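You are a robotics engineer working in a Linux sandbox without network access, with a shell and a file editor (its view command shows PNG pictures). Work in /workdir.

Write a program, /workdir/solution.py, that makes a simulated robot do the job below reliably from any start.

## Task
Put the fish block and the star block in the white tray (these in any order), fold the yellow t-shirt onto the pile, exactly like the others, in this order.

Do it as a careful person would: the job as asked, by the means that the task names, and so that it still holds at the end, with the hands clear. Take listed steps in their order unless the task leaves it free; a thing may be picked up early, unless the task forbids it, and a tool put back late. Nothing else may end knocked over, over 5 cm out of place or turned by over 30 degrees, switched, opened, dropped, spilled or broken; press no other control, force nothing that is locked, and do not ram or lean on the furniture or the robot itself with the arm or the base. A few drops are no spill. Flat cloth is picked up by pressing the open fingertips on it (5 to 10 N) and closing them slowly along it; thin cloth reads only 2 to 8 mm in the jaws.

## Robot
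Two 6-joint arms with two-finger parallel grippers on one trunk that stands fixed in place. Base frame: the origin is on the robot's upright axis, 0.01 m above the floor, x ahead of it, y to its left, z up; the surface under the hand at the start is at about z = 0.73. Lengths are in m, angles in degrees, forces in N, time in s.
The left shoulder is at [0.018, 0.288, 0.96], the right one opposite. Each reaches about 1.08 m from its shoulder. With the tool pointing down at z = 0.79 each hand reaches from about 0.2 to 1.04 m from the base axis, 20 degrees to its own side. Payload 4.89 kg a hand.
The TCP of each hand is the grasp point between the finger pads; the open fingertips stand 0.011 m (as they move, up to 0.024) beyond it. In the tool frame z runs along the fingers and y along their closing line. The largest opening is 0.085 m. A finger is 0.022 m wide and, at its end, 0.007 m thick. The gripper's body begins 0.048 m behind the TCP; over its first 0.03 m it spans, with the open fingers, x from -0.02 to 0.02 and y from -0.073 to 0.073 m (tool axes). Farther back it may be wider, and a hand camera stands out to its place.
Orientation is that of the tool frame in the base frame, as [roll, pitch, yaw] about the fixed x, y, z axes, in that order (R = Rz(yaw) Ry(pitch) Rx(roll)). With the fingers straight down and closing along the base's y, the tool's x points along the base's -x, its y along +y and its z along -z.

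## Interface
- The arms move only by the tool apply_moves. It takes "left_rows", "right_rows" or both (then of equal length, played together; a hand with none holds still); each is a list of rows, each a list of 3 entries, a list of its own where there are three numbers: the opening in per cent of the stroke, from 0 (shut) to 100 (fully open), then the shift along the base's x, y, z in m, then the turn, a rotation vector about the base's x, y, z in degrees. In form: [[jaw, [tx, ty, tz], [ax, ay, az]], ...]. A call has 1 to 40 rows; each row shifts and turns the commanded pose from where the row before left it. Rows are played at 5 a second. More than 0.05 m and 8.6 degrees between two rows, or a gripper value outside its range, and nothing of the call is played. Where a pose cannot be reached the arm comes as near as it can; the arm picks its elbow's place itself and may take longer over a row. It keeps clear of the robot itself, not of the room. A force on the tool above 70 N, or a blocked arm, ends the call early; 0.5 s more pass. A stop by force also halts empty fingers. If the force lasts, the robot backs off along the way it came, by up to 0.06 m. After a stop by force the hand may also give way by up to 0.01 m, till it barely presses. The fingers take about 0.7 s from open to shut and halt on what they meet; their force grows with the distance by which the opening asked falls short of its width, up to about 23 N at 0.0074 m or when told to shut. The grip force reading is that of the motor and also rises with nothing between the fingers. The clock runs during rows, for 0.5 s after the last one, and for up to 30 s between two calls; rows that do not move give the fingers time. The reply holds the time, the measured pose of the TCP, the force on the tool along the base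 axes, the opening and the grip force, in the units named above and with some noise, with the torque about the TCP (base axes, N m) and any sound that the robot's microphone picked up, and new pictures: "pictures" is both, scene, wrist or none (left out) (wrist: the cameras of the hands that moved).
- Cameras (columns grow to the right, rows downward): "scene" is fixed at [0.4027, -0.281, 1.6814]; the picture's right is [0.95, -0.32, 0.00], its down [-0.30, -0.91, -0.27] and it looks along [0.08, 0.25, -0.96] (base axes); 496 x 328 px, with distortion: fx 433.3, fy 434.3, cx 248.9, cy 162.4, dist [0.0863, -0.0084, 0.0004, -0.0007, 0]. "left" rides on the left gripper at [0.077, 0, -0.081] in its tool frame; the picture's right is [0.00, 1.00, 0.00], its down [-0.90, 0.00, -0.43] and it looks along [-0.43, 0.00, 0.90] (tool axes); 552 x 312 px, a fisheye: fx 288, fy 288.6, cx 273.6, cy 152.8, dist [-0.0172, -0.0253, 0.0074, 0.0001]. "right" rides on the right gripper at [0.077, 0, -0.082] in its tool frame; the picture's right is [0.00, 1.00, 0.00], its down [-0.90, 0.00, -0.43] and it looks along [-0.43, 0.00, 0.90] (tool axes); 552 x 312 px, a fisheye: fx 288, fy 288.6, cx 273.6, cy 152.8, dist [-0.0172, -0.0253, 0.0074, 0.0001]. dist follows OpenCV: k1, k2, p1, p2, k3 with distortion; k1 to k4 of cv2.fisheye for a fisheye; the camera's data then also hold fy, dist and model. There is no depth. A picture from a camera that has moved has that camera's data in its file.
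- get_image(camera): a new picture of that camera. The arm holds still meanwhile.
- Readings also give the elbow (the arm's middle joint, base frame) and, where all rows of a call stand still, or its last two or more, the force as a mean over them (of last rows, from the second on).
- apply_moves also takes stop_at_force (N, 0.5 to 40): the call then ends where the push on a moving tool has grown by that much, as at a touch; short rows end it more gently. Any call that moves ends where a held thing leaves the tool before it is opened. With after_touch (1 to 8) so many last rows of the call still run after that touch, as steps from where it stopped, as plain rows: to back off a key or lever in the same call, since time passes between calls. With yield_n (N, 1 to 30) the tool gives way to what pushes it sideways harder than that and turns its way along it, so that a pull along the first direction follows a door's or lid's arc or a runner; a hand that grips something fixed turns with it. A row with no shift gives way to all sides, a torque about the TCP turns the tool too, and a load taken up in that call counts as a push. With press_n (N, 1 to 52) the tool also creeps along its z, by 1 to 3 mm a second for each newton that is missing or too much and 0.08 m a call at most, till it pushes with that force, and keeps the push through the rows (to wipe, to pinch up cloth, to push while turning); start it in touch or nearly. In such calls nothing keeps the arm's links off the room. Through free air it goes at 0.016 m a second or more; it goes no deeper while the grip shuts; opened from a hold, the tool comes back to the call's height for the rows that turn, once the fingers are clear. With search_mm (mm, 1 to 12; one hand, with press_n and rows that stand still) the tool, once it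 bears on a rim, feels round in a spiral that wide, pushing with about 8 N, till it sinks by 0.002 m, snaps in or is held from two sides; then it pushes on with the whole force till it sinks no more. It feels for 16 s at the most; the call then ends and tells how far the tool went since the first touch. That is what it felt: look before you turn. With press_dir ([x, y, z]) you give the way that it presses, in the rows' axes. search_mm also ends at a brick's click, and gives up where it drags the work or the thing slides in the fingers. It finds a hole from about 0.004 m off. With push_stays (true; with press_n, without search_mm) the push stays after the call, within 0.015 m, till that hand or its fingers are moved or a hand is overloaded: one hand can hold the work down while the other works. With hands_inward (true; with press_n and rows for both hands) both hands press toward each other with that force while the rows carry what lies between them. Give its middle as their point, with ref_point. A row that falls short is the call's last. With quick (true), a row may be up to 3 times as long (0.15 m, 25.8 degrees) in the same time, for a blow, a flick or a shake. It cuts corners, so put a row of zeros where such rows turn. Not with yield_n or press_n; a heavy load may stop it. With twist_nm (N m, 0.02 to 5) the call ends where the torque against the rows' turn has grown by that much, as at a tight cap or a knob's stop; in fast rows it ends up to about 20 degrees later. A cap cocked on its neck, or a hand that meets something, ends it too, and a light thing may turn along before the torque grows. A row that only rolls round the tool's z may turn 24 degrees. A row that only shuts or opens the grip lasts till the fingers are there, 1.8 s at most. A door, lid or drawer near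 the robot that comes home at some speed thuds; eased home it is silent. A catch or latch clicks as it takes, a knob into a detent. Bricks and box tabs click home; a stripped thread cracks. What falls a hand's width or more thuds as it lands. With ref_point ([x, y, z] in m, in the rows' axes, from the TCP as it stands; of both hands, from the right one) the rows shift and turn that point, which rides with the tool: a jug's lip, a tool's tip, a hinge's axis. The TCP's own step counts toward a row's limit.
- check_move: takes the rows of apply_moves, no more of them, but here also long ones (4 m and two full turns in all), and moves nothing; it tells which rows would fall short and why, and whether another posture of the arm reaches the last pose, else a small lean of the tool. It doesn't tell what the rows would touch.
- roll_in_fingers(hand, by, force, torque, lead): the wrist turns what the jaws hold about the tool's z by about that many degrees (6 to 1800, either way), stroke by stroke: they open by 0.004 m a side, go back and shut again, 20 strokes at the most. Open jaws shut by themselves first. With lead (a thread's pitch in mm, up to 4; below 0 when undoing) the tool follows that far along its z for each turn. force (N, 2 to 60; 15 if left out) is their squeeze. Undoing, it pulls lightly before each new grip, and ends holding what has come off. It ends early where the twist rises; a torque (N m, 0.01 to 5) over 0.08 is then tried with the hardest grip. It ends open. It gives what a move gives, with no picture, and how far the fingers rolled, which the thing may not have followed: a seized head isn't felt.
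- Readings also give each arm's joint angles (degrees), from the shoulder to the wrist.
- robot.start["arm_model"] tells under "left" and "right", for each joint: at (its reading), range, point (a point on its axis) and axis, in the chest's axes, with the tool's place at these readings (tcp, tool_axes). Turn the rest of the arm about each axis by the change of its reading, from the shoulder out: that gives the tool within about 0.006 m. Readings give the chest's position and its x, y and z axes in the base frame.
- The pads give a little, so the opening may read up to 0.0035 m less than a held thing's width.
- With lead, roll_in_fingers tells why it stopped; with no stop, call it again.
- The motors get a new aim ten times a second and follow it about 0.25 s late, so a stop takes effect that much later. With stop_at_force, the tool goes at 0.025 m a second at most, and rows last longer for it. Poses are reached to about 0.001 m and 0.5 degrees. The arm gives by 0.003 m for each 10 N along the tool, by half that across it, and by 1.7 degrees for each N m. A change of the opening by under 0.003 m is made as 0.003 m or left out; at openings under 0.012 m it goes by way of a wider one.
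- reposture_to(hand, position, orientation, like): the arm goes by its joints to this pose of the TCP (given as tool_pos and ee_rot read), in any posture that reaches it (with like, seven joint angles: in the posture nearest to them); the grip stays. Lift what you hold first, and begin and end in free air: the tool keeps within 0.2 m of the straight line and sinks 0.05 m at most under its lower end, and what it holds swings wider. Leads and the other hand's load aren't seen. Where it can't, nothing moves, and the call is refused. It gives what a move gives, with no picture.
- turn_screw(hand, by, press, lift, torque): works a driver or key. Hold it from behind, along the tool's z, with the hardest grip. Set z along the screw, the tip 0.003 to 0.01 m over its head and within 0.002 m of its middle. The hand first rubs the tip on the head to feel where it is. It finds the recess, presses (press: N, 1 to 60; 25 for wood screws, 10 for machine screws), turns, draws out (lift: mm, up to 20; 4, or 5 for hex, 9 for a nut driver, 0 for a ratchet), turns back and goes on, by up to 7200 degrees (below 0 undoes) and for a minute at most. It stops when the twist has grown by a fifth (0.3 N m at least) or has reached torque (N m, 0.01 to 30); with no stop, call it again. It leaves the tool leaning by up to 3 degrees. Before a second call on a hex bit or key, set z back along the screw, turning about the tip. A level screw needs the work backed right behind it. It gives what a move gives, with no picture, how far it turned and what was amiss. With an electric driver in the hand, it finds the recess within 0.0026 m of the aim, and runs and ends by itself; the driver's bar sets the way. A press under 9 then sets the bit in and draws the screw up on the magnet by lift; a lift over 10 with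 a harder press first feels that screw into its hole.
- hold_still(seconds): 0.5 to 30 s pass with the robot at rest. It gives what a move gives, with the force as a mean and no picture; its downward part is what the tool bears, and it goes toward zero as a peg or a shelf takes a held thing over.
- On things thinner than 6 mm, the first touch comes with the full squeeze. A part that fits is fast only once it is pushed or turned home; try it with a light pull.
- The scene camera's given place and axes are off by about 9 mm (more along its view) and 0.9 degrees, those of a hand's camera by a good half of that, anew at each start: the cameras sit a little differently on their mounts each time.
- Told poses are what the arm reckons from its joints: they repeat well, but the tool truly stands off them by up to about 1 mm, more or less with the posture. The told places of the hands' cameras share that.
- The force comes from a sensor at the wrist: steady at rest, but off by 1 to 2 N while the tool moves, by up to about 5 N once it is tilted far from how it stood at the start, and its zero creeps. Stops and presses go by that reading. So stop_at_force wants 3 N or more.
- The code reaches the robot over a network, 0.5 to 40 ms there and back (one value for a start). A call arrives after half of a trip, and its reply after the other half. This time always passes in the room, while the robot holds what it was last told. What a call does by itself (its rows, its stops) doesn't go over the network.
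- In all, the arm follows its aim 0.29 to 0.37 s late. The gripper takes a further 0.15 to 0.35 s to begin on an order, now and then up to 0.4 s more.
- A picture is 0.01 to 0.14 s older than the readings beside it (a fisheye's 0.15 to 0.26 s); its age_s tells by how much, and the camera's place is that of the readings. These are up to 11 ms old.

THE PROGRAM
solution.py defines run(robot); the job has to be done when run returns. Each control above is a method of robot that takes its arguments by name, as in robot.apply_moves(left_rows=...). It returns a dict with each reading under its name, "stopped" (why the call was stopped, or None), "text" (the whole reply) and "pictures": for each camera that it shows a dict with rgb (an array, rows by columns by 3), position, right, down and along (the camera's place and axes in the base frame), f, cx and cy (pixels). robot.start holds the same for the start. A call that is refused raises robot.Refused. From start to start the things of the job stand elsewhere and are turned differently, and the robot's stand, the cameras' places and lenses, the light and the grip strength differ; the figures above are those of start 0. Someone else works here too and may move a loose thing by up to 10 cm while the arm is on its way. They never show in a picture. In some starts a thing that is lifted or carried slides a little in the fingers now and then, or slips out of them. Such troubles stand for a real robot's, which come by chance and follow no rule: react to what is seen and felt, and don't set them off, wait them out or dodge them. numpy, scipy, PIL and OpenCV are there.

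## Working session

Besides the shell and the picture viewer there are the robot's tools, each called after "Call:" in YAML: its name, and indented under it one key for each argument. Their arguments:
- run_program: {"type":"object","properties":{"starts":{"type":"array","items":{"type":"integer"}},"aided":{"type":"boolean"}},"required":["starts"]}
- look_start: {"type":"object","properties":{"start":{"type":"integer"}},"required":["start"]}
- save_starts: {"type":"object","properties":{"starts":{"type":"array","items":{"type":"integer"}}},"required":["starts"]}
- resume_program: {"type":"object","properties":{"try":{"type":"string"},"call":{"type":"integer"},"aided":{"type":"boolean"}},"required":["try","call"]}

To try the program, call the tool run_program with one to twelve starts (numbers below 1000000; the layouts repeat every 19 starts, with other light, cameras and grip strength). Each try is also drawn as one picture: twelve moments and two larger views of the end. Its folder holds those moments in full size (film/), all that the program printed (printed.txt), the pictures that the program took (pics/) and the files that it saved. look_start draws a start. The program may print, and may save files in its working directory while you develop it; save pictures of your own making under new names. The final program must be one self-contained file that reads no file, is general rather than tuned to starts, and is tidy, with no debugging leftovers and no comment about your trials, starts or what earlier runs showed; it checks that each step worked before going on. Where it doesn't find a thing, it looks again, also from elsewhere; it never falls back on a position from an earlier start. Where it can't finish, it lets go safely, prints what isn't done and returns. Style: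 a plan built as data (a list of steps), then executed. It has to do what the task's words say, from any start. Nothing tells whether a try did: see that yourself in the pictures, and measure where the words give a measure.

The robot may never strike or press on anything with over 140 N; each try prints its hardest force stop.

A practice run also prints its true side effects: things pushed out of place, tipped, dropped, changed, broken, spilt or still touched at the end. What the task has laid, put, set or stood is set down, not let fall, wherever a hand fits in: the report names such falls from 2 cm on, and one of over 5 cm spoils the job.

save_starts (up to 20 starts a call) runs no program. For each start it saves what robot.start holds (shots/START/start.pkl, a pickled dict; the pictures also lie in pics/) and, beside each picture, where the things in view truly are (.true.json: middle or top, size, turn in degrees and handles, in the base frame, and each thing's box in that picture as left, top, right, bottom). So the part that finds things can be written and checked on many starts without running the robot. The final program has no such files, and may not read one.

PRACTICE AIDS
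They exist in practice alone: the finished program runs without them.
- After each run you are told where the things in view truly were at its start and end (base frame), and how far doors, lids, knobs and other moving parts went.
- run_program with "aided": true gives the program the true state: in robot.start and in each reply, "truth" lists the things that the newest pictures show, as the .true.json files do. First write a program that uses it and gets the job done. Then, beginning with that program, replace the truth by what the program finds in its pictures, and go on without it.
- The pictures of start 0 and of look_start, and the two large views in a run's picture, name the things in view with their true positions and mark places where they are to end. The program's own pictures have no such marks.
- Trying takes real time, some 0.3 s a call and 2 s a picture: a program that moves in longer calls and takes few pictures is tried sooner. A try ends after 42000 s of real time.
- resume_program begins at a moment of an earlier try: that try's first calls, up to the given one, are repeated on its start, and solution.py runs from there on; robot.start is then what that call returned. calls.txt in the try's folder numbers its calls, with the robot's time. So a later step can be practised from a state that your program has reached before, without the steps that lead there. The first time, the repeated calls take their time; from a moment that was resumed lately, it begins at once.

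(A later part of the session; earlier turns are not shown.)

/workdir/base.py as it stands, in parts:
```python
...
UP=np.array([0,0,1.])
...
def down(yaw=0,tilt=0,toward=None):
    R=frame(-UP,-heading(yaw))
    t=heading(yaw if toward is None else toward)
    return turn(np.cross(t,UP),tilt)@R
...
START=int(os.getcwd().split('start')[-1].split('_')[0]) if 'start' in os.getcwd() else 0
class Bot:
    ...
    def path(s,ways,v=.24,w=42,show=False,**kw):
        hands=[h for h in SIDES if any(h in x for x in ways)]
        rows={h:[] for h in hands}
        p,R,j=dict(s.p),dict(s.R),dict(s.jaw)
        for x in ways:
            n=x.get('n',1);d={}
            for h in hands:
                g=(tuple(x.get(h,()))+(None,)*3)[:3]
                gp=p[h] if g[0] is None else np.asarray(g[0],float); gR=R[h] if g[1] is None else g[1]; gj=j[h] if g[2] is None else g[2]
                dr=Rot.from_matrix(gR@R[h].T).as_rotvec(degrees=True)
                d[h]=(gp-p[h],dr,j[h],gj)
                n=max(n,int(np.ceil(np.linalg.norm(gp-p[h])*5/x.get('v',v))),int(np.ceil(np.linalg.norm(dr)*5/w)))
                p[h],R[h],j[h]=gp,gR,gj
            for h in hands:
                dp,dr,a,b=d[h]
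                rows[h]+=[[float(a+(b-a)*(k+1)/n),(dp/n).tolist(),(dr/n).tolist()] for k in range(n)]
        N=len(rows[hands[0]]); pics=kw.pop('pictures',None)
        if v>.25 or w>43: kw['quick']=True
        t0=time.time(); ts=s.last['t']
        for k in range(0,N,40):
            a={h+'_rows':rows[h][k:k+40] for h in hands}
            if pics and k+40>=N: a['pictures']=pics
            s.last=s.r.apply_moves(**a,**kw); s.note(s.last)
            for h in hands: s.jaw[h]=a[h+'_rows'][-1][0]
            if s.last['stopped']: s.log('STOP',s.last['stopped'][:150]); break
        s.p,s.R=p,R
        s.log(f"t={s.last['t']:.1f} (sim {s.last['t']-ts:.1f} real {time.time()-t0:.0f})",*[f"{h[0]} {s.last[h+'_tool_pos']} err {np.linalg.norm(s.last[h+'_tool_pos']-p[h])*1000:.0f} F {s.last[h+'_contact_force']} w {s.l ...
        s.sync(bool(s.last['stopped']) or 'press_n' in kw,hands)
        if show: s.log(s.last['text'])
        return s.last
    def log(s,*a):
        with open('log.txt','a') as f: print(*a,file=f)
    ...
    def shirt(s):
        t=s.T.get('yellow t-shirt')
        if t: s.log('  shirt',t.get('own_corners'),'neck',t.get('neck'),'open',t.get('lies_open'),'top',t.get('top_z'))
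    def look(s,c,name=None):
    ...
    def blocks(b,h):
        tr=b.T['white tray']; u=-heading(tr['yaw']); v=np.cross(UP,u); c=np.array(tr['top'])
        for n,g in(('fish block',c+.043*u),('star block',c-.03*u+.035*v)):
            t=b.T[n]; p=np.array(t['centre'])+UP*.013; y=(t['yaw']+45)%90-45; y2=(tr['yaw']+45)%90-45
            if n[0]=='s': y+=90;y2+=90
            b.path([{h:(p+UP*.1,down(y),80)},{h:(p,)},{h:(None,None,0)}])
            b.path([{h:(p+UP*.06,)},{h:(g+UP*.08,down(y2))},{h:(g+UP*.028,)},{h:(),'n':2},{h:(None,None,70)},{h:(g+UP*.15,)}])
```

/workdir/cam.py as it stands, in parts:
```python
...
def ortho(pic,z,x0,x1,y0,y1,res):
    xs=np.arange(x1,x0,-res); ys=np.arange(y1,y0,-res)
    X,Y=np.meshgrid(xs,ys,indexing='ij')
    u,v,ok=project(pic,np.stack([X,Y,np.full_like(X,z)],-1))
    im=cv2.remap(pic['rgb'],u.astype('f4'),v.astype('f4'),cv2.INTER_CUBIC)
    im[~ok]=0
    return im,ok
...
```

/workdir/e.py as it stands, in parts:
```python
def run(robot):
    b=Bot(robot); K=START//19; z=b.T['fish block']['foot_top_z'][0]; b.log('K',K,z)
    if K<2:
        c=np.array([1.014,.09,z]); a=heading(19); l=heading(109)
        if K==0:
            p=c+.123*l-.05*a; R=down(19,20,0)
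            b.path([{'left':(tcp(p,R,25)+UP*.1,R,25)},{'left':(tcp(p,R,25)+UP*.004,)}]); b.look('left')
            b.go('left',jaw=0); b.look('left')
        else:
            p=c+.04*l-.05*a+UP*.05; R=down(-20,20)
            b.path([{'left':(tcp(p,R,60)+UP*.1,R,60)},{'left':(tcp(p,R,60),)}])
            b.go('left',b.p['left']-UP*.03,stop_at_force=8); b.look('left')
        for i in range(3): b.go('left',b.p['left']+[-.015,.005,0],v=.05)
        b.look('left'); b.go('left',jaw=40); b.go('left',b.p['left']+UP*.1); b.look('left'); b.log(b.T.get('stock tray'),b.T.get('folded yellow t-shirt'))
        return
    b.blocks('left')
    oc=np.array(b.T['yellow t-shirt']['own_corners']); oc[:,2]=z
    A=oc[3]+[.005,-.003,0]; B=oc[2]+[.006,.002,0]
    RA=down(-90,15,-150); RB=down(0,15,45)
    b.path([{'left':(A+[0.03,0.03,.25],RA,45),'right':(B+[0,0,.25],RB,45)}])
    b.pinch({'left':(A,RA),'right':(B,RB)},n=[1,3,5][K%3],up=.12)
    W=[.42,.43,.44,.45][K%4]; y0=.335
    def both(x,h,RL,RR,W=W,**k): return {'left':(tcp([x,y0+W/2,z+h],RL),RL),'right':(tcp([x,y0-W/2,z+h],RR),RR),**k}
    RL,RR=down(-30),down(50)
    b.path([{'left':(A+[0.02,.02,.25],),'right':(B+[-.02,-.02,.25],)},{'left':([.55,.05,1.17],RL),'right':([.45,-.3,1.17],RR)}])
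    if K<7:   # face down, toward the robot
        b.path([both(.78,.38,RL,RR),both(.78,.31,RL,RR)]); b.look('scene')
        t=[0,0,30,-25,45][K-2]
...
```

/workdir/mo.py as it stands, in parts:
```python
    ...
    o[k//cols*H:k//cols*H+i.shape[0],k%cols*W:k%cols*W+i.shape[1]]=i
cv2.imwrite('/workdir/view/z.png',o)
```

Call:
run_program:
  starts: [5,24,43,62,81,100,119,138,157,176,195,214]
  aided: true

```text
start 5: the program ran to its end; ended at 11 s after 11 calls; force stops 0; side effects: none; picture: runs/008_start5/film.png
truly, at the start (base frame, m): fish block middle [0.512, 0.181, 0.746], turned 179.0 degrees; white tray top [0.47, 0.035, 0.736], turned -179.0 degrees; star block middle [0.383, 0.163, 0.746], turned 156.0 degrees; yellow t-shirt middle [0.469, -0.171, 0.765], its own corners (two of the hem, then the upper outer ends) [[0.438, -0.074, 0.735], [0.434, -0.166, 0.733], [0.397, -0.24, 0.736], [0.565, -0.137, 0.733]], the middle of its top edge [0.51, -0.266, 0.742], 23% lying open
truly, at the end (base frame, m): fish block middle [0.512, 0.181, 0.746], turned 179.0 degrees; white tray top [0.47, 0.035, 0.736], turned -179.0 degrees; star block middle [0.383, 0.163, 0.746], turned 156.0 degrees; yellow t-shirt middle [0.469, -0.171, 0.765], its own corners (two of the hem, then the upper outer ends) [[0.438, -0.074, 0.735], [0.434, -0.166, 0.733], [0.397, -0.24, 0.736], [0.565, -0.137, 0.733]], the middle of its top edge [0.51, -0.266, 0.742], 23% lying open; folded yellow t-shirt middle [0.972, 0.105, 0.766], turned -160.0 degrees; folded yellow t-shirt middle [0.972, 0.108, 0.745], turned -162.0 degrees; stock tray middle [0.969, 0.104, 0.737], turned -161.0 degrees

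start 24: the program ran to its end; ended at 10 s after 10 calls; force stops 0; side effects: none; picture: runs/008_start24/film.png
truly, at the start (base frame, m): fish block middle [0.512, 0.181, 0.764], turned 179.0 degrees; white tray top [0.47, 0.035, 0.754], turned -179.0 degrees; star block middle [0.383, 0.163, 0.764], turned 156.0 degrees; yellow t-shirt middle [0.469, -0.171, 0.783], its own corners (two of the hem, then the upper outer ends) [[0.438, -0.074, 0.753], [0.434, -0.166, 0.751], [0.397, -0.24, 0.754], [0.565, -0.137, 0.751]], the middle of its top edge [0.51, -0.266, 0.76], 23% lying open; print block tray middle [0.47, 0.035, 0.755], turned -179.0 degrees; boat block middle [0.426, -0.001, 0.768], turned -179.0 degrees
truly, at the end (base frame, m): fish block middle [0.512, 0.181, 0.764], turned 179.0 degrees; white tray top [0.47, 0.035, 0.754], turned -179.0 degrees; star block middle [0.383, 0.163, 0.764], turned 156.0 degrees; yellow t-shirt middle [0.469, -0.171, 0.783], its own corners (two of the hem, then the upper outer ends) [[0.438, -0.074, 0.753], [0.434, -0.166, 0.751], [0.397, -0.24, 0.754], [0.565, -0.137, 0.751]], the middle of its top edge [0.51, -0.266, 0.76], 23% lying open; folded yellow t-shirt middle [1.012, 0.094, 0.784], turned -159.0 degrees; folded yellow t-shirt middle [1.012, 0.096, 0.764], turned -161.0 degrees; stock tray middle [1.013, 0.09, 0.755], turned -161.0 degrees; boat block middle [0.426, -0.001, 0.768], turned -179.0 degrees; print block tray middle [0.47, 0.035, 0.755], turned -179.0 degrees

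start 43: the program ran to its end; ended at 38 s after 17 calls; force stops 0; side effects: none; picture: runs/008_start43/film.png
truly, at the start (base frame, m): fish block middle [0.512, 0.181, 0.763], turned 179.0 degrees; white tray top [0.47, 0.035, 0.753], turned -179.0 degrees; star block middle [0.383, 0.163, 0.763], turned 156.0 degrees; yellow t-shirt middle [0.469, -0.171, 0.783], its own corners (two of the hem, then the upper outer ends) [[0.438, -0.074, 0.753], [0.434, -0.166, 0.751], [0.397, -0.24, 0.753], [0.565, -0.137, 0.75]], the middle of its top edge [0.51, -0.266, 0.76], 23% lying open; print block tray middle [0.47, 0.035, 0.755], turned -179.0 degrees; boat block middle [0.426, -0.001, 0.767], turned -179.0 degrees
truly, at the end (base frame, m): fish block middle [0.514, 0.035, 0.767], turned -179.0 degrees; white tray top [0.47, 0.035, 0.753], turned -179.0 degrees; star block middle [0.398, 0.232, 0.763], turned 160.0 degrees; yellow t-shirt middle [0.469, -0.171, 0.783], its own corners (two of the hem, then the upper outer ends) [[0.438, -0.074, 0.753], [0.434, -0.166, 0.751], [0.397, -0.24, 0.753], [0.565, -0.137, 0.75]], the middle of its top edge [0.51, -0.266, 0.76], 23% lying open; boat block middle [0.426, -0.001, 0.767], turned -179.0 degrees

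start 62: the program ran to its end; ended at 39 s after 17 calls; force stops 0; side effects: none; picture: runs/008_start62/film.png
truly, at the start (base frame, m): fish block middle [0.512, 0.181, 0.752], turned 179.0 degrees; white tray top [0.47, 0.035, 0.742], turned -179.0 degrees; star block middle [0.383, 0.163, 0.752], turned 156.0 degrees; yellow t-shirt middle [0.469, -0.171, 0.772], its own corners (two of the hem, then the upper outer ends) [[0.438, -0.074, 0.741], [0.434, -0.166, 0.739], [0.397, -0.24, 0.742], [0.565, -0.137, 0.739]], the middle of its top edge [0.51, -0.266, 0.749], 23% lying open; print block tray middle [0.47, 0.035, 0.743], turned -179.0 degrees; boat block middle [0.426, -0.001, 0.756], turned -179.0 degrees
truly, at the end (base frame, m): fish block middle [0.514, 0.036, 0.756], turned -179.0 degrees; white tray top [0.47, 0.035, 0.742], turned -179.0 degrees; star block middle [0.44, 0.067, 0.756], turned -178.0 degrees; yellow t-shirt middle [0.469, -0.171, 0.772], its own corners (two of the hem, then the upper outer ends) [[0.438, -0.074, 0.741], [0.434, -0.166, 0.739], [0.397, -0.24, 0.742], [0.565, -0.137, 0.739]], the middle of its top edge [0.51, -0.266, 0.749], 23% lying open; boat block middle [0.426, -0.001, 0.756], turned -179.0 degrees

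start 81: the program ran to its end; ended at 39 s after 17 calls; force stops 0; side effects: none; picture: runs/008_start81/film.png
truly, at the start (base frame, m): fish block middle [0.512, 0.181, 0.762], turned 179.0 degrees; white tray top [0.47, 0.035, 0.753], turned -179.0 degrees; star block middle [0.383, 0.163, 0.762], turned 156.0 degrees; yellow t-shirt middle [0.469, -0.171, 0.782], its own corners (two of the hem, then the upper outer ends) [[0.438, -0.074, 0.752], [0.434, -0.166, 0.75], [0.397, -0.24, 0.753], [0.565, -0.137, 0.75]], the middle of its top edge [0.51, -0.266, 0.759], 23% lying open; print block tray middle [0.47, 0.035, 0.754], turned -179.0 degrees; boat block middle [0.426, -0.001, 0.766], turned -179.0 degrees
truly, at the end (base frame, m): fish block middle [0.513, 0.035, 0.766], turned -179.0 degrees; white tray top [0.47, 0.035, 0.753], turned -179.0 degrees; star block middle [0.439, 0.069, 0.766], turned -179.0 degrees; yellow t-shirt middle [0.469, -0.171, 0.782], its own corners (two of the hem, then the upper outer ends) [[0.438, -0.074, 0.752], [0.434, -0.166, 0.75], [0.397, -0.24, 0.753], [0.565, -0.137, 0.75]], the middle of its top edge [0.51, -0.266, 0.759], 23% lying open; boat block middle [0.426, -0.001, 0.766], turned -179.0 degrees

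start 100: the program ran to its end; ended at 41 s after 17 calls; force stops 0; side effects: none; picture: runs/008_start100/film.png
truly, at the start (base frame, m): fish block middle [0.512, 0.181, 0.762], turned 179.0 degrees; white tray top [0.47, 0.035, 0.752], turned -179.0 degrees; star block middle [0.383, 0.163, 0.762], turned 156.0 degrees; yellow t-shirt middle [0.469, -0.171, 0.782], its own corners (two of the hem, then the upper outer ends) [[0.438, -0.074, 0.751], [0.434, -0.166, 0.749], [0.397, -0.24, 0.752], [0.565, -0.137, 0.749]], the middle of its top edge [0.51, -0.266, 0.759], 23% lying open; boat block middle [0.426, -0.001, 0.766], turned -179.0 degrees; print block tray middle [0.47, 0.035, 0.753], turned -179.0 degrees
truly, at the end (base frame, m): fish block middle [0.514, 0.036, 0.766], turned -179.0 degrees; white tray top [0.47, 0.034, 0.752], turned -179.0 degrees; star block middle [0.441, 0.068, 0.766], turned -179.0 degrees; yellow t-shirt middle [0.469, -0.171, 0.782], its own corners (two of the hem, then the upper outer ends) [[0.438, -0.074, 0.751], [0.434, -0.166, 0.749], [0.397, -0.24, 0.752], [0.565, -0.137, 0.749]], the middle of its top edge [0.51, -0.266, 0.759], 23% lying open; boat block middle [0.426, -0.002, 0.766], turned -179.0 degrees

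start 119: the program ran to its end; ended at 37 s after 17 calls; force stops 0; side effects: none; picture: runs/008_start119/film.png
truly, at the start (base frame, m): fish block middle [0.512, 0.181, 0.753], turned 179.0 degrees; white tray top [0.47, 0.035, 0.743], turned -179.0 degrees; star block middle [0.383, 0.163, 0.753], turned 156.0 degrees; yellow t-shirt middle [0.469, -0.171, 0.773], its own corners (two of the hem, then the upper outer ends) [[0.438, -0.074, 0.742], [0.434, -0.166, 0.74], [0.397, -0.24, 0.743], [0.565, -0.137, 0.74]], the middle of its top edge [0.51, -0.266, 0.75], 23% lying open; print block tray middle [0.47, 0.035, 0.744], turned -179.0 degrees; boat block middle [0.426, -0.001, 0.757], turned -179.0 degrees
truly, at the end (base frame, m): fish block middle [0.513, 0.036, 0.757], turned -179.0 degrees; white tray top [0.47, 0.035, 0.743], turned -179.0 degrees; star block middle [0.439, 0.069, 0.757], turned -179.0 degrees; yellow t-shirt middle [0.469, -0.171, 0.773], its own corners (two of the hem, then the upper outer ends) [[0.438, -0.074, 0.742], [0.434, -0.166, 0.74], [0.397, -0.24, 0.743], [0.565, -0.137, 0.74]], the middle of its top edge [0.51, -0.266, 0.75], 23% lying open; boat block middle [0.426, -0.001, 0.757], turned -179.0 degrees

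start 138: the program ran to its end; ended at 39 s after 17 calls; force stops 0; side effects: none; picture: runs/008_start138/film.png
truly, at the start (base frame, m): fish block middle [0.512, 0.181, 0.746], turned 179.0 degrees; white tray top [0.47, 0.035, 0.737], turned -179.0 degrees; star block middle [0.383, 0.163, 0.746], turned 156.0 degrees; yellow t-shirt middle [0.469, -0.171, 0.766], its own corners (two of the hem, then the upper outer ends) [[0.438, -0.074, 0.736], [0.434, -0.166, 0.734], [0.397, -0.24, 0.736], [0.565, -0.137, 0.733]], the middle of its top edge [0.51, -0.266, 0.743], 23% lying open; print block tray middle [0.47, 0.035, 0.738], turned -179.0 degrees; boat block middle [0.426, -0.001, 0.75], turned -179.0 degrees
truly, at the end (base frame, m): fish block middle [0.514, 0.036, 0.75], turned -179.0 degrees; white tray top [0.47, 0.035, 0.737], turned -179.0 degrees; star block middle [0.439, 0.069, 0.75], turned -179.0 degrees; yellow t-shirt middle [0.469, -0.171, 0.766], its own corners (two of the hem, then the upper outer ends) [[0.438, -0.074, 0.736], [0.434, -0.166, 0.734], [0.397, -0.24, 0.736], [0.565, -0.137, 0.733]], the middle of its top edge [0.51, -0.266, 0.743], 23% lying open; boat block middle [0.426, -0.001, 0.75], turned -179.0 degrees

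start 157: the program ran to its end; ended at 39 s after 17 calls; force stops 0; side effects: none; picture: runs/008_start157/film.png
truly, at the start (base frame, m): fish block middle [0.512, 0.181, 0.745], turned 179.0 degrees; white tray top [0.47, 0.035, 0.735], turned -179.0 degrees; star block middle [0.383, 0.163, 0.745], turned 156.0 degrees; yellow t-shirt middle [0.469, -0.171, 0.765], its own corners (two of the hem, then the upper outer ends) [[0.438, -0.074, 0.734], [0.434, -0.166, 0.732], [0.397, -0.24, 0.735], [0.565, -0.137, 0.732]], the middle of its top edge [0.51, -0.266, 0.742], 23% lying open; print block tray middle [0.47, 0.035, 0.736], turned -179.0 degrees; boat block middle [0.426, -0.001, 0.749], turned -179.0 degrees
truly, at the end (base frame, m): fish block middle [0.514, 0.035, 0.749], turned -179.0 degrees; white tray top [0.47, 0.035, 0.735], turned -179.0 degrees; star block middle [0.439, 0.069, 0.749], turned -179.0 degrees; yellow t-shirt middle [0.469, -0.171, 0.765], its own corners (two of the hem, then the upper outer ends) [[0.438, -0.074, 0.734], [0.434, -0.166, 0.732], [0.397, -0.24, 0.735], [0.565, -0.137, 0.732]], the middle of its top edge [0.51, -0.266, 0.742], 23% lying open; boat block middle [0.426, -0.001, 0.749], turned -179.0 degrees

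start 176: the program ran to its end; ended at 38 s after 17 calls; force stops 0; side effects: none; picture: runs/008_start176/film.png
truly, at the start (base frame, m): fish block middle [0.512, 0.181, 0.745], turned 179.0 degrees; white tray top [0.47, 0.035, 0.735], turned -179.0 degrees; star block middle [0.383, 0.163, 0.745], turned 156.0 degrees; yellow t-shirt middle [0.469, -0.171, 0.764], its own corners (two of the hem, then the upper outer ends) [[0.438, -0.074, 0.734], [0.434, -0.166, 0.732], [0.397, -0.24, 0.735], [0.565, -0.137, 0.732]], the middle of its top edge [0.51, -0.266, 0.741], 23% lying open; boat block middle [0.426, -0.001, 0.749], turned -179.0 degrees; print block tray middle [0.47, 0.035, 0.736], turned -179.0 degrees
truly, at the end (base frame, m): fish block middle [0.514, 0.036, 0.749], turned -179.0 degrees; white tray top [0.47, 0.035, 0.735], turned -179.0 degrees; star block middle [0.439, 0.068, 0.749], turned -179.0 degrees; yellow t-shirt middle [0.469, -0.171, 0.764], its own corners (two of the hem, then the upper outer ends) [[0.438, -0.074, 0.734], [0.434, -0.166, 0.732], [0.397, -0.24, 0.735], [0.565, -0.137, 0.732]], the middle of its top edge [0.51, -0.266, 0.741], 23% lying open; boat block middle [0.426, -0.001, 0.749], turned -179.0 degrees

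start 195: the program ran to its end; ended at 40 s after 17 calls; force stops 0; side effects: none; picture: runs/008_start195/film.png
truly, at the start (base frame, m): fish block middle [0.512, 0.181, 0.752], turned 179.0 degrees; white tray top [0.47, 0.035, 0.742], turned -179.0 degrees; star block middle [0.383, 0.163, 0.752], turned 156.0 degrees; yellow t-shirt middle [0.469, -0.171, 0.772], its own corners (two of the hem, then the upper outer ends) [[0.438, -0.074, 0.741], [0.434, -0.166, 0.74], [0.397, -0.24, 0.742], [0.565, -0.137, 0.739]], the middle of its top edge [0.51, -0.266, 0.749], 23% lying open; print block tray middle [0.47, 0.035, 0.744], turned -179.0 degrees; boat block middle [0.426, -0.001, 0.756], turned -179.0 degrees
truly, at the end (base frame, m): fish block middle [0.513, 0.036, 0.756], turned -179.0 degrees; white tray top [0.47, 0.035, 0.742], turned -179.0 degrees; star block middle [0.44, 0.069, 0.756], turned -179.0 degrees; yellow t-shirt middle [0.469, -0.171, 0.772], its own corners (two of the hem, then the upper outer ends) [[0.438, -0.074, 0.741], [0.434, -0.166, 0.74], [0.397, -0.24, 0.742], [0.565, -0.137, 0.739]], the middle of its top edge [0.51, -0.266, 0.749], 23% lying open; boat block middle [0.426, -0.001, 0.756], turned -179.0 degrees

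start 214: the program ran to its end; ended at 40 s after 17 calls; force stops 0; side effects: none; picture: runs/008_start214/film.png
truly, at the start (base frame, m): fish block middle [0.512, 0.181, 0.754], turned 179.0 degrees; white tray top [0.47, 0.035, 0.744], turned -179.0 degrees; star block middle [0.383, 0.163, 0.754], turned 156.0 degrees; yellow t-shirt middle [0.469, -0.171, 0.773], its own corners (two of the hem, then the upper outer ends) [[0.438, -0.074, 0.743], [0.434, -0.166, 0.741], [0.397, -0.24, 0.744], [0.565, -0.137, 0.741]], the middle of its top edge [0.51, -0.266, 0.75], 23% lying open; boat block middle [0.426, -0.001, 0.758], turned -179.0 degrees; print block tray middle [0.47, 0.035, 0.745], turned -179.0 degrees
truly, at the end (base frame, m): fish block middle [0.513, 0.035, 0.758], turned -179.0 degrees; white tray top [0.47, 0.035, 0.744], turned -179.0 degrees; star block middle [0.44, 0.069, 0.758], turned -179.0 degrees; yellow t-shirt middle [0.469, -0.171, 0.773], its own corners (two of the hem, then the upper outer ends) [[0.438, -0.074, 0.743], [0.434, -0.166, 0.741], [0.397, -0.24, 0.744], [0.565, -0.137, 0.741]], the middle of its top edge [0.51, -0.266, 0.75], 23% lying open; boat block middle [0.426, -0.001, 0.758], turned -179.0 degrees
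```

```bash
cd /workdir; cat runs/008_start5/log.txt runs/008_start24/log.txt | grep -v shirt\ ; cat runs/008_start43/log.txt
```

```text
K 0 0.732
t=2.7 (sim 2.7 real 2) l [0.9179, 0.1895, 0.7631] err 1 F [0.3, -0.7, 0.7] w 0.0212
t=4.3 (sim 1.6 real 2) l [0.9182, 0.1904, 0.7629] err 1 F [0.3, 0.4, 0.7] w 0.0044
t=5.5 (sim 1.2 real 2) l [0.9037, 0.1948, 0.7629] err 0 F [1.5, -0.7, 0.2] w 0.0044
t=6.7 (sim 1.2 real 2) l [0.8885, 0.1997, 0.7628] err 0 F [0.7, -1.2, 0.0] w 0.0044
t=7.8 (sim 1.1 real 2) l [0.8732, 0.2045, 0.7628] err 1 F [1.0, -0.6, 0.5] w 0.0044
t=9.4 (sim 1.6 real 2) l [0.8732, 0.2045, 0.7629] err 1 F [0.5, -0.2, 0.6] w 0.034
t=10.7 (sim 1.3 real 1) l [0.8728, 0.2053, 0.8621] err 1 F [0.4, 0.0, 0.8] w 0.034
{'name': 'stock tray', 'centre': [0.969, 0.104, 0.737], 'size': [0.21, 0.25, 0.011], 'yaw': -161.0, 'tilt': 0, 'foot_top_z': [0.732, 0.743]} {'name': 'folded yellow t-shirt', 'centre': [0.972, 0.108, 0.745], 'size': [0.18, 0.199, 0.02], 'yaw': -162.0, 'tilt': 0, 'foot_top_z': [0.733, 0.758]}
K 1 0.75
t=3.3 (sim 3.3 real 3) l [0.9473, 0.1141, 0.8227] err 1 F [-0.5, 2.2, 1.2] w 0.0508
STOP stopped in row 1 (left hand): the force on the tool changed by as much as was asked; the commanded pose now lies on the row's line, as far along as th
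t=4.4 (sim 1.1 real 2) l [0.9472, 0.1142, 0.8168] err 25 F [-0.2, 2.3, 0.9] w 0.0508
t=5.5 (sim 1.1 real 2) l [0.9321, 0.1192, 0.8172] err 0 F [-0.1, 2.1, 1.0] w 0.0508
t=6.6 (sim 1.1 real 2) l [0.9174, 0.1245, 0.8173] err 1 F [0.2, 2.2, 1.3] w 0.0508
t=7.6 (sim 1.0 real 2) l [0.9023, 0.1299, 0.8168] err 1 F [0.2, 1.6, 0.4] w 0.0508
t=8.9 (sim 1.3 real 2) l [0.9022, 0.1297, 0.8177] err 1 F [0.6, 2.5, 2.0] w 0.034
t=10.2 (sim 1.3 real 2) l [0.9024, 0.1294, 0.9171] err 0 F [-0.3, 2.4, 0.9] w 0.034
{'name': 'stock tray', 'centre': [1.013, 0.09, 0.755], 'size': [0.21, 0.25, 0.011], 'yaw': -161.0, 'tilt': 0, 'foot_top_z': [0.75, 0.761]} {'name': 'folded yellow t-shirt', 'centre': [1.012, 0.096, 0.764], 'size': [0.18, 0.199, 0.02], 'yaw': -161.0, 'tilt': 0, 'foot_top_z': [0.751, 0.776]}
K 2 0.749
t=4.0 (sim 4.0 real 4) l [0.5114, 0.1809, 0.7758] err 1 F [0.0, -0.1, 0.5] w 0.046
t=7.9 (sim 3.9 real 4) l [0.5124, 0.0358, 0.9033] err 1 F [0.5, 0.4, -0.3] w 0.0595
t=12.3 (sim 4.4 real 4) l [0.383, 0.1631, 0.7756] err 0 F [0.1, -0.3, 0.8] w 0.0
t=16.3 (sim 4.0 real 3) l [0.4389, 0.0693, 0.903] err 1 F [0.1, -0.1, -0.3] w 0.0592
t=19.0 (sim 2.7 real 2) l [0.4888, 0.015, 0.9323] err 180 F [-0.6, 0.3, 0.2] w 0.0516 r [0.5315, -0.2129, 1.0396] err 137 F [0.9, -0.5, -0.5] w 0.0705
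t=20.4 (sim 1.4 real 1) l [0.4903, 0.0153, 0.9326] err 231 F [-0.3, 0.2, 0.2] w 0.0387 r [0.5142, -0.2165, 1.0216] err 269 F [0.9, -0.3, -0.4] w 0.0384
t=23.8 (sim 3.4 real 3) l [0.4892, 0.016, 0.9137] err 19 F [0.2, -0.2, 0.2] w 0.0 r [0.5147, -0.2153, 1.0027] err 19 F [1.0, -0.2, -0.1] w 0.0
t=24.8 (sim 1.0 real 1) l [0.5085, -0.0079, 0.9301] err 250 F [-0.2, -0.3, 0.5] w 0.0 r [0.4814, -0.2258, 1.0019] err 186 F [0.7, 0.4, -0.2] w 0.0
t=29.2 (sim 4.4 real 4) l [0.7408, 0.4745, 1.12] err 97 F [-0.4, -0.6, -0.1] w 0.0 r [0.7306, 0.0584, 1.1279] err 88 F [0.6, -0.3, -0.4] w 0.0
  shirt [[0.438, -0.074, 0.753], [0.434, -0.166, 0.751], [0.397, -0.24, 0.753], [0.565, -0.137, 0.75]] neck [0.51, -0.266, 0.76] open 0.23 top 0.865
t=32.8 (sim 3.6 real 4) l [0.4196, 0.5551, 0.7883] err 1 F [0.3, -0.2, 0.2] w 0.0 r [0.4196, 0.1147, 0.7873] err 1 F [1.2, 0.0, -0.1] w 0.0
  shirt [[0.438, -0.074, 0.753], [0.434, -0.166, 0.751], [0.397, -0.24, 0.753], [0.565, -0.137, 0.75]] neck [0.51, -0.266, 0.76] open 0.23 top 0.865
  shirt [[0.438, -0.074, 0.753], [0.434, -0.166, 0.751], [0.397, -0.24, 0.753], [0.565, -0.137, 0.75]] neck [0.51, -0.266, 0.76] open 0.23 top 0.865
t=34.9 (sim 2.1 real 2) l [0.4195, 0.555, 0.8889] err 1 F [0.1, -0.7, -0.5] w 0.0341 r [0.4196, 0.1147, 0.8878] err 1 F [0.1, -0.3, -1.0] w 0.0341
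t=36.5 (sim 1.6 real 1) r [0.3992, -0.3, 1.0496] err 1 F [0.4, -0.2, -0.7] w 0.0341
t=38.1 (sim 1.6 real 1) l [0.5764, 0.3321, 1.1486] err 1 F [0.3, 0.1, 0.1] w 0.0852
  shirt [[0.438, -0.074, 0.753], [0.434, -0.166, 0.751], [0.397, -0.24, 0.753], [0.565, -0.137, 0.75]] neck [0.51, -0.266, 0.76] open 0.23 top 0.865
```

```bash
cd /workdir
python3 - <<'E'
s=open('base.py').read()
s=s.replace("""            if s.last['stopped']: s.log(""","""            odd=[l for l in s.last['text'].split('\\n') if not l.startswith(('t:','left_','right_','chest','left joints','right joints','pictures'))]
            if odd and not s.last['stopped']: s.log('ODD',odd,[k for k in s.last if not k.startswith(('left_','right_','chest'))])
            if s.last['stopped']: s.log(""")
open('base.py','w').write(s)
s=open('e.py').read()
a=s.index("    if K<2:"); c=s.index("    b.blocks(")
s=s[:a]+s[c:]
s=s.replace("b.path([{'left':(A+[0.03,0.03,.25],RA,45),'right':(B+[0,0,.25],RB,45)}])","b.path([{'left':([.62,.15,1.0],RA,45),'right':(B+[0,-.1,.25],RB,45)},{'left':(A+[0,0,.2],RA,45),'right':(B+[0,0,.2],RB,45)}])")
open('e.py','w').write(s)
E
cat base.py e.py > solution.py
```

```text
(no output)
```

Call:
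run_program:
  starts: [62,81,100,138,157,176,195,214]
  aided: true

```text
start 62: the program ran to its end; ended at 32 s after 17 calls; force stops 0; side effects: none; picture: runs/009_start62/film.png
truly, at the start (base frame, m): fish block middle [0.512, 0.181, 0.752], turned 179.0 degrees; white tray top [0.47, 0.035, 0.742], turned -179.0 degrees; star block middle [0.383, 0.163, 0.752], turned 156.0 degrees; yellow t-shirt middle [0.469, -0.171, 0.772], its own corners (two of the hem, then the upper outer ends) [[0.438, -0.074, 0.741], [0.434, -0.166, 0.739], [0.397, -0.24, 0.742], [0.565, -0.137, 0.739]], the middle of its top edge [0.51, -0.266, 0.749], 23% lying open; print block tray middle [0.47, 0.035, 0.743], turned -179.0 degrees; boat block middle [0.426, -0.001, 0.756], turned -179.0 degrees
truly, at the end (base frame, m): fish block middle [0.513, 0.036, 0.756], turned -179.0 degrees; white tray top [0.47, 0.035, 0.742], turned -179.0 degrees; star block middle [0.44, 0.07, 0.756], turned -179.0 degrees; yellow t-shirt middle [0.469, -0.171, 0.772], its own corners (two of the hem, then the upper outer ends) [[0.438, -0.074, 0.741], [0.434, -0.166, 0.739], [0.397, -0.24, 0.742], [0.565, -0.137, 0.739]], the middle of its top edge [0.51, -0.266, 0.749], 23% lying open; boat block middle [0.426, -0.001, 0.756], turned -179.0 degrees

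start 81: the program ran to its end; ended at 29 s after 17 calls; force stops 0; side effects: none; picture: runs/009_start81/film.png
truly, at the start (base frame, m): fish block middle [0.512, 0.181, 0.762], turned 179.0 degrees; white tray top [0.47, 0.035, 0.753], turned -179.0 degrees; star block middle [0.383, 0.163, 0.762], turned 156.0 degrees; yellow t-shirt middle [0.469, -0.171, 0.782], its own corners (two of the hem, then the upper outer ends) [[0.438, -0.074, 0.752], [0.434, -0.166, 0.75], [0.397, -0.24, 0.753], [0.565, -0.137, 0.75]], the middle of its top edge [0.51, -0.266, 0.759], 23% lying open; print block tray middle [0.47, 0.035, 0.754], turned -179.0 degrees; boat block middle [0.426, -0.001, 0.766], turned -179.0 degrees
truly, at the end (base frame, m): fish block middle [0.52, 0.187, 0.762], turned 180.0 degrees; white tray top [0.47, 0.035, 0.753], turned -179.0 degrees; star block middle [0.44, 0.069, 0.766], turned -179.0 degrees; yellow t-shirt middle [0.469, -0.171, 0.782], its own corners (two of the hem, then the upper outer ends) [[0.438, -0.074, 0.752], [0.434, -0.166, 0.75], [0.397, -0.24, 0.753], [0.565, -0.137, 0.75]], the middle of its top edge [0.51, -0.266, 0.759], 23% lying open; boat block middle [0.426, -0.001, 0.766], turned -179.0 degrees

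start 100: the program ran to its end; ended at 33 s after 17 calls; force stops 0; side effects: none; picture: runs/009_start100/film.png
truly, at the start (base frame, m): fish block middle [0.512, 0.181, 0.762], turned 179.0 degrees; white tray top [0.47, 0.035, 0.752], turned -179.0 degrees; star block middle [0.383, 0.163, 0.762], turned 156.0 degrees; yellow t-shirt middle [0.469, -0.171, 0.782], its own corners (two of the hem, then the upper outer ends) [[0.438, -0.074, 0.751], [0.434, -0.166, 0.749], [0.397, -0.24, 0.752], [0.565, -0.137, 0.749]], the middle of its top edge [0.51, -0.266, 0.759], 23% lying open; boat block middle [0.426, -0.001, 0.766], turned -179.0 degrees; print block tray middle [0.47, 0.035, 0.753], turned -179.0 degrees
truly, at the end (base frame, m): fish block middle [0.513, 0.036, 0.766], turned -179.0 degrees; white tray top [0.47, 0.035, 0.752], turned -179.0 degrees; star block middle [0.44, 0.068, 0.766], turned -179.0 degrees; yellow t-shirt middle [0.469, -0.171, 0.782], its own corners (two of the hem, then the upper outer ends) [[0.438, -0.074, 0.751], [0.434, -0.166, 0.749], [0.397, -0.24, 0.752], [0.565, -0.137, 0.749]], the middle of its top edge [0.51, -0.266, 0.759], 23% lying open; boat block middle [0.426, -0.001, 0.766], turned -179.0 degrees

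start 138: the program ran to its end; ended at 31 s after 17 calls; force stops 0; side effects: fish block was let fall 3 cm into its place; picture: runs/009_start138/film.png
truly, at the start (base frame, m): fish block middle [0.512, 0.181, 0.746], turned 179.0 degrees; white tray top [0.47, 0.035, 0.737], turned -179.0 degrees; star block middle [0.383, 0.163, 0.746], turned 156.0 degrees; yellow t-shirt middle [0.469, -0.171, 0.766], its own corners (two of the hem, then the upper outer ends) [[0.438, -0.074, 0.736], [0.434, -0.166, 0.734], [0.397, -0.24, 0.736], [0.565, -0.137, 0.733]], the middle of its top edge [0.51, -0.266, 0.743], 23% lying open; print block tray middle [0.47, 0.035, 0.738], turned -179.0 degrees; boat block middle [0.426, -0.001, 0.75], turned -179.0 degrees
truly, at the end (base frame, m): fish block middle [0.496, 0.122, 0.754], turned 126.0 degrees; white tray top [0.47, 0.035, 0.737], turned -179.0 degrees; star block middle [0.439, 0.069, 0.75], turned -179.0 degrees; yellow t-shirt middle [0.469, -0.171, 0.766], its own corners (two of the hem, then the upper outer ends) [[0.438, -0.074, 0.736], [0.434, -0.166, 0.734], [0.397, -0.24, 0.736], [0.565, -0.137, 0.733]], the middle of its top edge [0.51, -0.266, 0.743], 23% lying open; boat block middle [0.426, -0.001, 0.75], turned -179.0 degrees

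start 157: the program ran to its end; ended at 32 s after 17 calls; force stops 0; side effects: none; picture: runs/009_start157/film.png
truly, at the start (base frame, m): fish block middle [0.512, 0.181, 0.745], turned 179.0 degrees; white tray top [0.47, 0.035, 0.735], turned -179.0 degrees; star block middle [0.383, 0.163, 0.745], turned 156.0 degrees; yellow t-shirt middle [0.469, -0.171, 0.765], its own corners (two of the hem, then the upper outer ends) [[0.438, -0.074, 0.734], [0.434, -0.166, 0.732], [0.397, -0.24, 0.735], [0.565, -0.137, 0.732]], the middle of its top edge [0.51, -0.266, 0.742], 23% lying open; print block tray middle [0.47, 0.035, 0.736], turned -179.0 degrees; boat block middle [0.426, -0.001, 0.749], turned -179.0 degrees
truly, at the end (base frame, m): fish block middle [0.513, 0.036, 0.749], turned -179.0 degrees; white tray top [0.47, 0.035, 0.735], turned -179.0 degrees; star block middle [0.44, 0.069, 0.749], turned -179.0 degrees; yellow t-shirt middle [0.469, -0.171, 0.765], its own corners (two of the hem, then the upper outer ends) [[0.438, -0.074, 0.734], [0.434, -0.166, 0.732], [0.397, -0.24, 0.735], [0.565, -0.137, 0.732]], the middle of its top edge [0.51, -0.266, 0.742], 23% lying open; boat block middle [0.426, -0.001, 0.749], turned -179.0 degrees

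start 176: the program ran to its end; ended at 33 s after 17 calls; force stops 0; side effects: none; picture: runs/009_start176/film.png
truly, at the start (base frame, m): fish block middle [0.512, 0.181, 0.745], turned 179.0 degrees; white tray top [0.47, 0.035, 0.735], turned -179.0 degrees; star block middle [0.383, 0.163, 0.745], turned 156.0 degrees; yellow t-shirt middle [0.469, -0.171, 0.764], its own corners (two of the hem, then the upper outer ends) [[0.438, -0.074, 0.734], [0.434, -0.166, 0.732], [0.397, -0.24, 0.735], [0.565, -0.137, 0.732]], the middle of its top edge [0.51, -0.266, 0.741], 23% lying open; boat block middle [0.426, -0.001, 0.749], turned -179.0 degrees; print block tray middle [0.47, 0.035, 0.736], turned -179.0 degrees
truly, at the end (base frame, m): fish block middle [0.514, 0.036, 0.749], turned -179.0 degrees; white tray top [0.47, 0.035, 0.735], turned -179.0 degrees; star block middle [0.439, 0.069, 0.749], turned -179.0 degrees; yellow t-shirt middle [0.469, -0.171, 0.764], its own corners (two of the hem, then the upper outer ends) [[0.438, -0.074, 0.734], [0.434, -0.166, 0.732], [0.397, -0.24, 0.735], [0.565, -0.137, 0.732]], the middle of its top edge [0.51, -0.266, 0.741], 23% lying open; boat block middle [0.426, -0.001, 0.749], turned -179.0 degrees

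start 195: the program ran to its end; ended at 33 s after 17 calls; force stops 0; side effects: none; picture: runs/009_start195/film.png
truly, at the start (base frame, m): fish block middle [0.512, 0.181, 0.752], turned 179.0 degrees; white tray top [0.47, 0.035, 0.742], turned -179.0 degrees; star block middle [0.383, 0.163, 0.752], turned 156.0 degrees; yellow t-shirt middle [0.469, -0.171, 0.772], its own corners (two of the hem, then the upper outer ends) [[0.438, -0.074, 0.741], [0.434, -0.166, 0.74], [0.397, -0.24, 0.742], [0.565, -0.137, 0.739]], the middle of its top edge [0.51, -0.266, 0.749], 23% lying open; print block tray middle [0.47, 0.035, 0.744], turned -179.0 degrees; boat block middle [0.426, -0.001, 0.756], turned -179.0 degrees
truly, at the end (base frame, m): fish block middle [0.513, 0.036, 0.756], turned -179.0 degrees; white tray top [0.47, 0.035, 0.742], turned -179.0 degrees; star block middle [0.399, 0.253, 0.752], turned 158.0 degrees; yellow t-shirt middle [0.469, -0.171, 0.772], its own corners (two of the hem, then the upper outer ends) [[0.438, -0.074, 0.741], [0.434, -0.166, 0.74], [0.397, -0.24, 0.742], [0.565, -0.137, 0.739]], the middle of its top edge [0.51, -0.266, 0.749], 23% lying open; boat block middle [0.426, -0.001, 0.756], turned -179.0 degrees

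start 214: the program ran to its end; ended at 32 s after 17 calls; force stops 0; side effects: none; picture: runs/009_start214/film.png
truly, at the start (base frame, m): fish block middle [0.512, 0.181, 0.754], turned 179.0 degrees; white tray top [0.47, 0.035, 0.744], turned -179.0 degrees; star block middle [0.383, 0.163, 0.754], turned 156.0 degrees; yellow t-shirt middle [0.469, -0.171, 0.773], its own corners (two of the hem, then the upper outer ends) [[0.438, -0.074, 0.743], [0.434, -0.166, 0.741], [0.397, -0.24, 0.744], [0.565, -0.137, 0.741]], the middle of its top edge [0.51, -0.266, 0.75], 23% lying open; boat block middle [0.426, -0.001, 0.758], turned -179.0 degrees; print block tray middle [0.47, 0.035, 0.745], turned -179.0 degrees
truly, at the end (base frame, m): fish block middle [0.514, 0.036, 0.758], turned -179.0 degrees; white tray top [0.47, 0.035, 0.744], turned -179.0 degrees; star block middle [0.44, 0.069, 0.758], turned -179.0 degrees; yellow t-shirt middle [0.469, -0.171, 0.773], its own corners (two of the hem, then the upper outer ends) [[0.438, -0.074, 0.743], [0.434, -0.166, 0.741], [0.397, -0.24, 0.744], [0.565, -0.137, 0.741]], the middle of its top edge [0.51, -0.266, 0.75], 23% lying open; boat block middle [0.426, -0.001, 0.758], turned -179.0 degrees
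```

```bash
cd /workdir; cat runs/009_start62/log.txt | tail -n +6
cat > ov.py <<'E'
# ov.py cols halfsize res files(.pkl)  -> top-down views round the shirt
import sys; from cam import *
cols=int(sys.argv[1]); S=float(sys.argv[2]); res=float(sys.argv[3]); out=[]
for f in sys.argv[4:]:
    pic,T=pickle.load(open(f,'rb')); t=T['yellow t-shirt']; c=np.round(t['centre'],2); z=min(p[2] for p in t['corners'])
    im,_=ortho(pic,z,c[0]-S,c[0]+S,c[1]-S,c[1]+S,res); n=int(2*S/res)-1; im=np.ascontiguousarray(im[:n,:n])
    for k,p in enumerate(t.get('own_corners',[])+([t['neck']] if 'neck' in t else [])):
        cv2.circle(im,(int((c[1]+S-p[1])/res),int((c[0]+S-p[0])/res)),2,(255,0,255),-1)
    cv2.putText(im,f.split('start')[-1][:-4]+f" {c[0]},{c[1]} o{t.get('lies_open')}",(3,14),0,.45,(255,0,255),1); out.append(im)
while len(out)%cols: out.append(0*im)
cv2.imwrite('/workdir/view/z.png',np.vstack([np.hstack(out[k:k+cols]) for k in range(0,len(out),cols)])[...,::-1])
E
python3 ov.py 4 .28 .0015 $(ls -v runs/009_*/flat.pkl)
```

```text
ODD ['left hand out of reach, approached as far as the arm can: row 9 (row 9: joint 6 at its end (1 is at the shoulder); short by 0.009 m and 8.0 degrees)'] ['stopped', 'text', 't', 'left hand out of reach, approached as far as the arm can', "left joints allow a turn about the tool's z of", "right joints allow a turn about the tool's z of", 'truth', 'pictures']
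t=19.4 (sim 3.1 real 3) l [0.5043, 0.1, 0.9306] err 249 F [-0.7, 0.4, 0.7] w 0.0507 r [0.5717, -0.3216, 1.0146] err 203 F [-0.6, 0.1, -0.5] w 0.068
ODD ['left hand out of reach, approached as far as the arm can: row 1 (row 1: joint 6 at its end (1 is at the shoulder); short by 0.031 m and 14.0 degrees)'] ['stopped', 'text', 't', 'left hand out of reach, approached as far as the arm can', "left joints allow a turn about the tool's z of", "right joints allow a turn about the tool's z of", 'truth', 'pictures']
t=20.9 (sim 1.5 real 1) l [0.505, 0.1, 0.93] err 295 F [-0.6, 0.1, 0.8] w 0.0388 r [0.5504, -0.3116, 0.9985] err 284 F [-0.8, 0.5, 0.0] w 0.0381
t=22.9 (sim 2.0 real 2) l [0.5047, 0.1008, 0.9233] err 7 F [-1.5, -0.5, 1.3] w 0.0 r [0.5507, -0.3104, 0.9893] err 9 F [-0.6, 0.0, -1.0] w 0.0
ODD ['left hand out of reach, approached as far as the arm can: row 1 (row 1: joint 6 at its end (1 is at the shoulder); short by 0.032 m and 1.0 degrees)'] ['stopped', 'text', 't', 'left hand out of reach, approached as far as the arm can', "left joints allow a turn about the tool's z of", "right joints allow a turn about the tool's z of", 'truth', 'pictures']
t=23.8 (sim 0.9 real 1) l [0.5087, 0.0919, 0.9261] err 251 F [-1.1, 0.0, 0.1] w 0.0 r [0.5221, -0.3024, 0.9893] err 195 F [-0.5, 0.6, -1.3] w 0.0
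ODD ['left hand out of reach, approached as far as the arm can: row 1 (row 1: joint 6 at its end (1 is at the shoulder); short by 0.022 m and 7.0 degrees)'] ['stopped', 'text', 't', 'left hand out of reach, approached as far as the arm can', "left joints allow a turn about the tool's z of", "right joints allow a turn about the tool's z of", 'truth', 'pictures']
t=24.7 (sim 0.9 real 1) l [0.51, 0.0965, 0.9272] err 556 F [-1.6, 0.1, 0.0] w 0.0 r [0.5341, -0.2834, 0.9964] err 470 F [-0.9, 0.3, -0.6] w 0.0
  shirt [[0.438, -0.074, 0.741], [0.434, -0.166, 0.739], [0.397, -0.24, 0.742], [0.565, -0.137, 0.739]] neck [0.51, -0.266, 0.749] open 0.23 top 0.854
ODD ['left hand out of reach, approached as far as the arm can: row 1 (row 1: joint 6 at its end (1 is at the shoulder); short by 0.021 m and 6.0 degrees)'] ['stopped', 'text', 't', 'left hand out of reach, approached as far as the arm can', "left joints allow a turn about the tool's z of", "right joints allow a turn about the tool's z of", 'truth', 'pictures']
t=25.6 (sim 0.9 real 1) l [0.5142, 0.1099, 0.926] err 494 F [-1.2, -0.3, 0.6] w 0.0 r [0.5408, -0.2557, 0.9881] err 429 F [-1.0, -0.6, -0.3] w 0.0
  shirt [[0.438, -0.074, 0.741], [0.434, -0.166, 0.739], [0.397, -0.24, 0.742], [0.565, -0.137, 0.739]] neck [0.51, -0.266, 0.749] open 0.23 top 0.854
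  shirt [[0.438, -0.074, 0.741], [0.434, -0.166, 0.739], [0.397, -0.24, 0.742], [0.565, -0.137, 0.739]] neck [0.51, -0.266, 0.749] open 0.23 top 0.854
t=27.7 (sim 2.1 real 2) l [0.514, 0.1098, 1.0266] err 1 F [-1.3, 0.1, 0.1] w 0.034 r [0.54, -0.256, 1.0878] err 1 F [0.0, 0.8, -0.9] w 0.034
t=28.8 (sim 1.1 real 1) r [0.3998, -0.3002, 1.0494] err 1 F [-0.8, 0.0, -0.7] w 0.034
t=31.6 (sim 2.8 real 2) l [0.5764, 0.3316, 1.1376] err 1 F [-2.2, 0.1, 0.5] w 0.0853
  shirt [[0.438, -0.074, 0.741], [0.434, -0.166, 0.739], [0.397, -0.24, 0.742], [0.565, -0.137, 0.739]] neck [0.51, -0.266, 0.749] open 0.23 top 0.854
```

View /workdir/view/z.png

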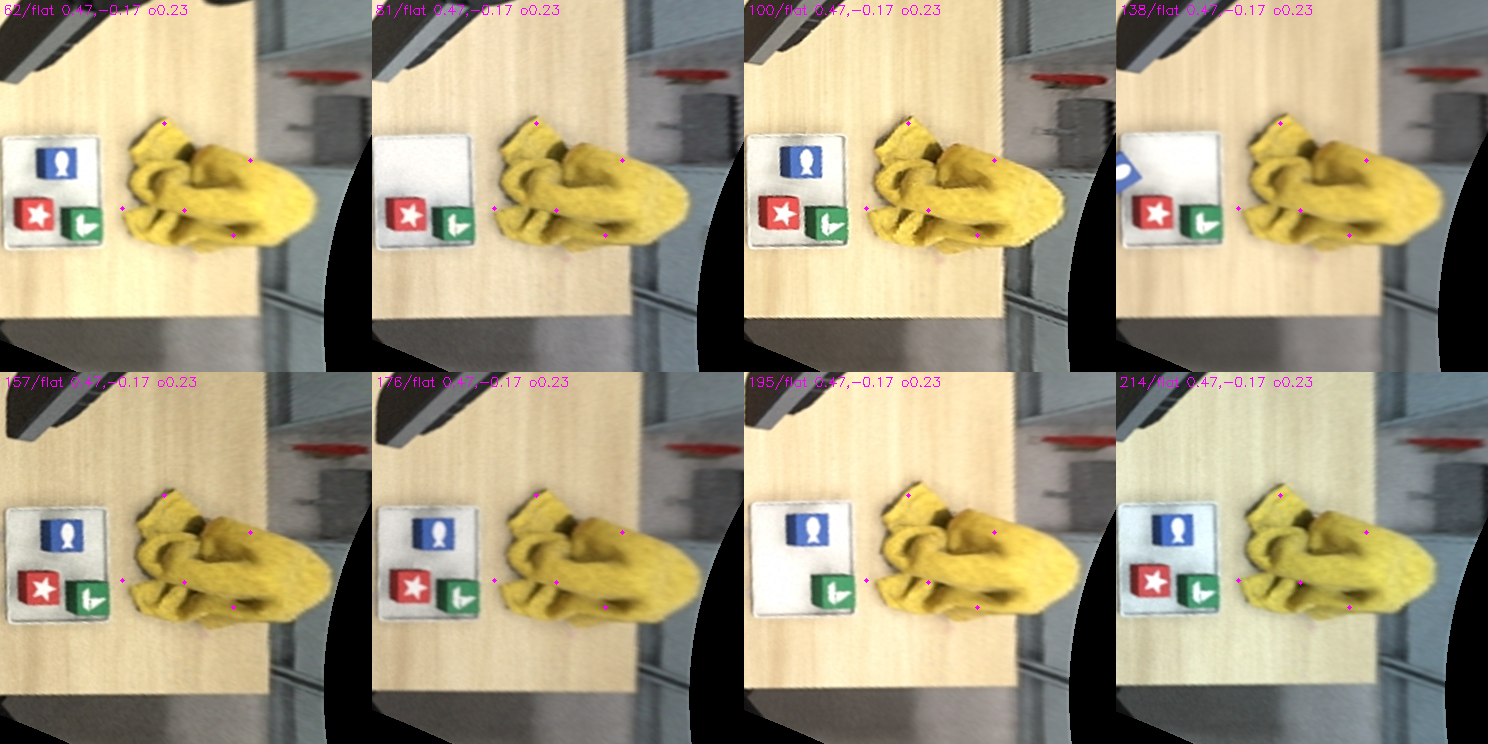

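```bash
cd /workdir
python3 - <<'E'
s=open('base.py').read()
s=s.replace("{h:(g+UP*.15,)}])","{h:(g+UP*.1,)},{h:(g+UP*.15,down(0))}])")
open('base.py','w').write(s)
s=open('e.py').read()
s=s.replace("K=START//19;","K={62:3,100:2,119:7,157:8,176:9,214:11}[START];")
open('e.py','w').write(s)
E
cat base.py e.py > solution.py
```

```text
(no output)
```

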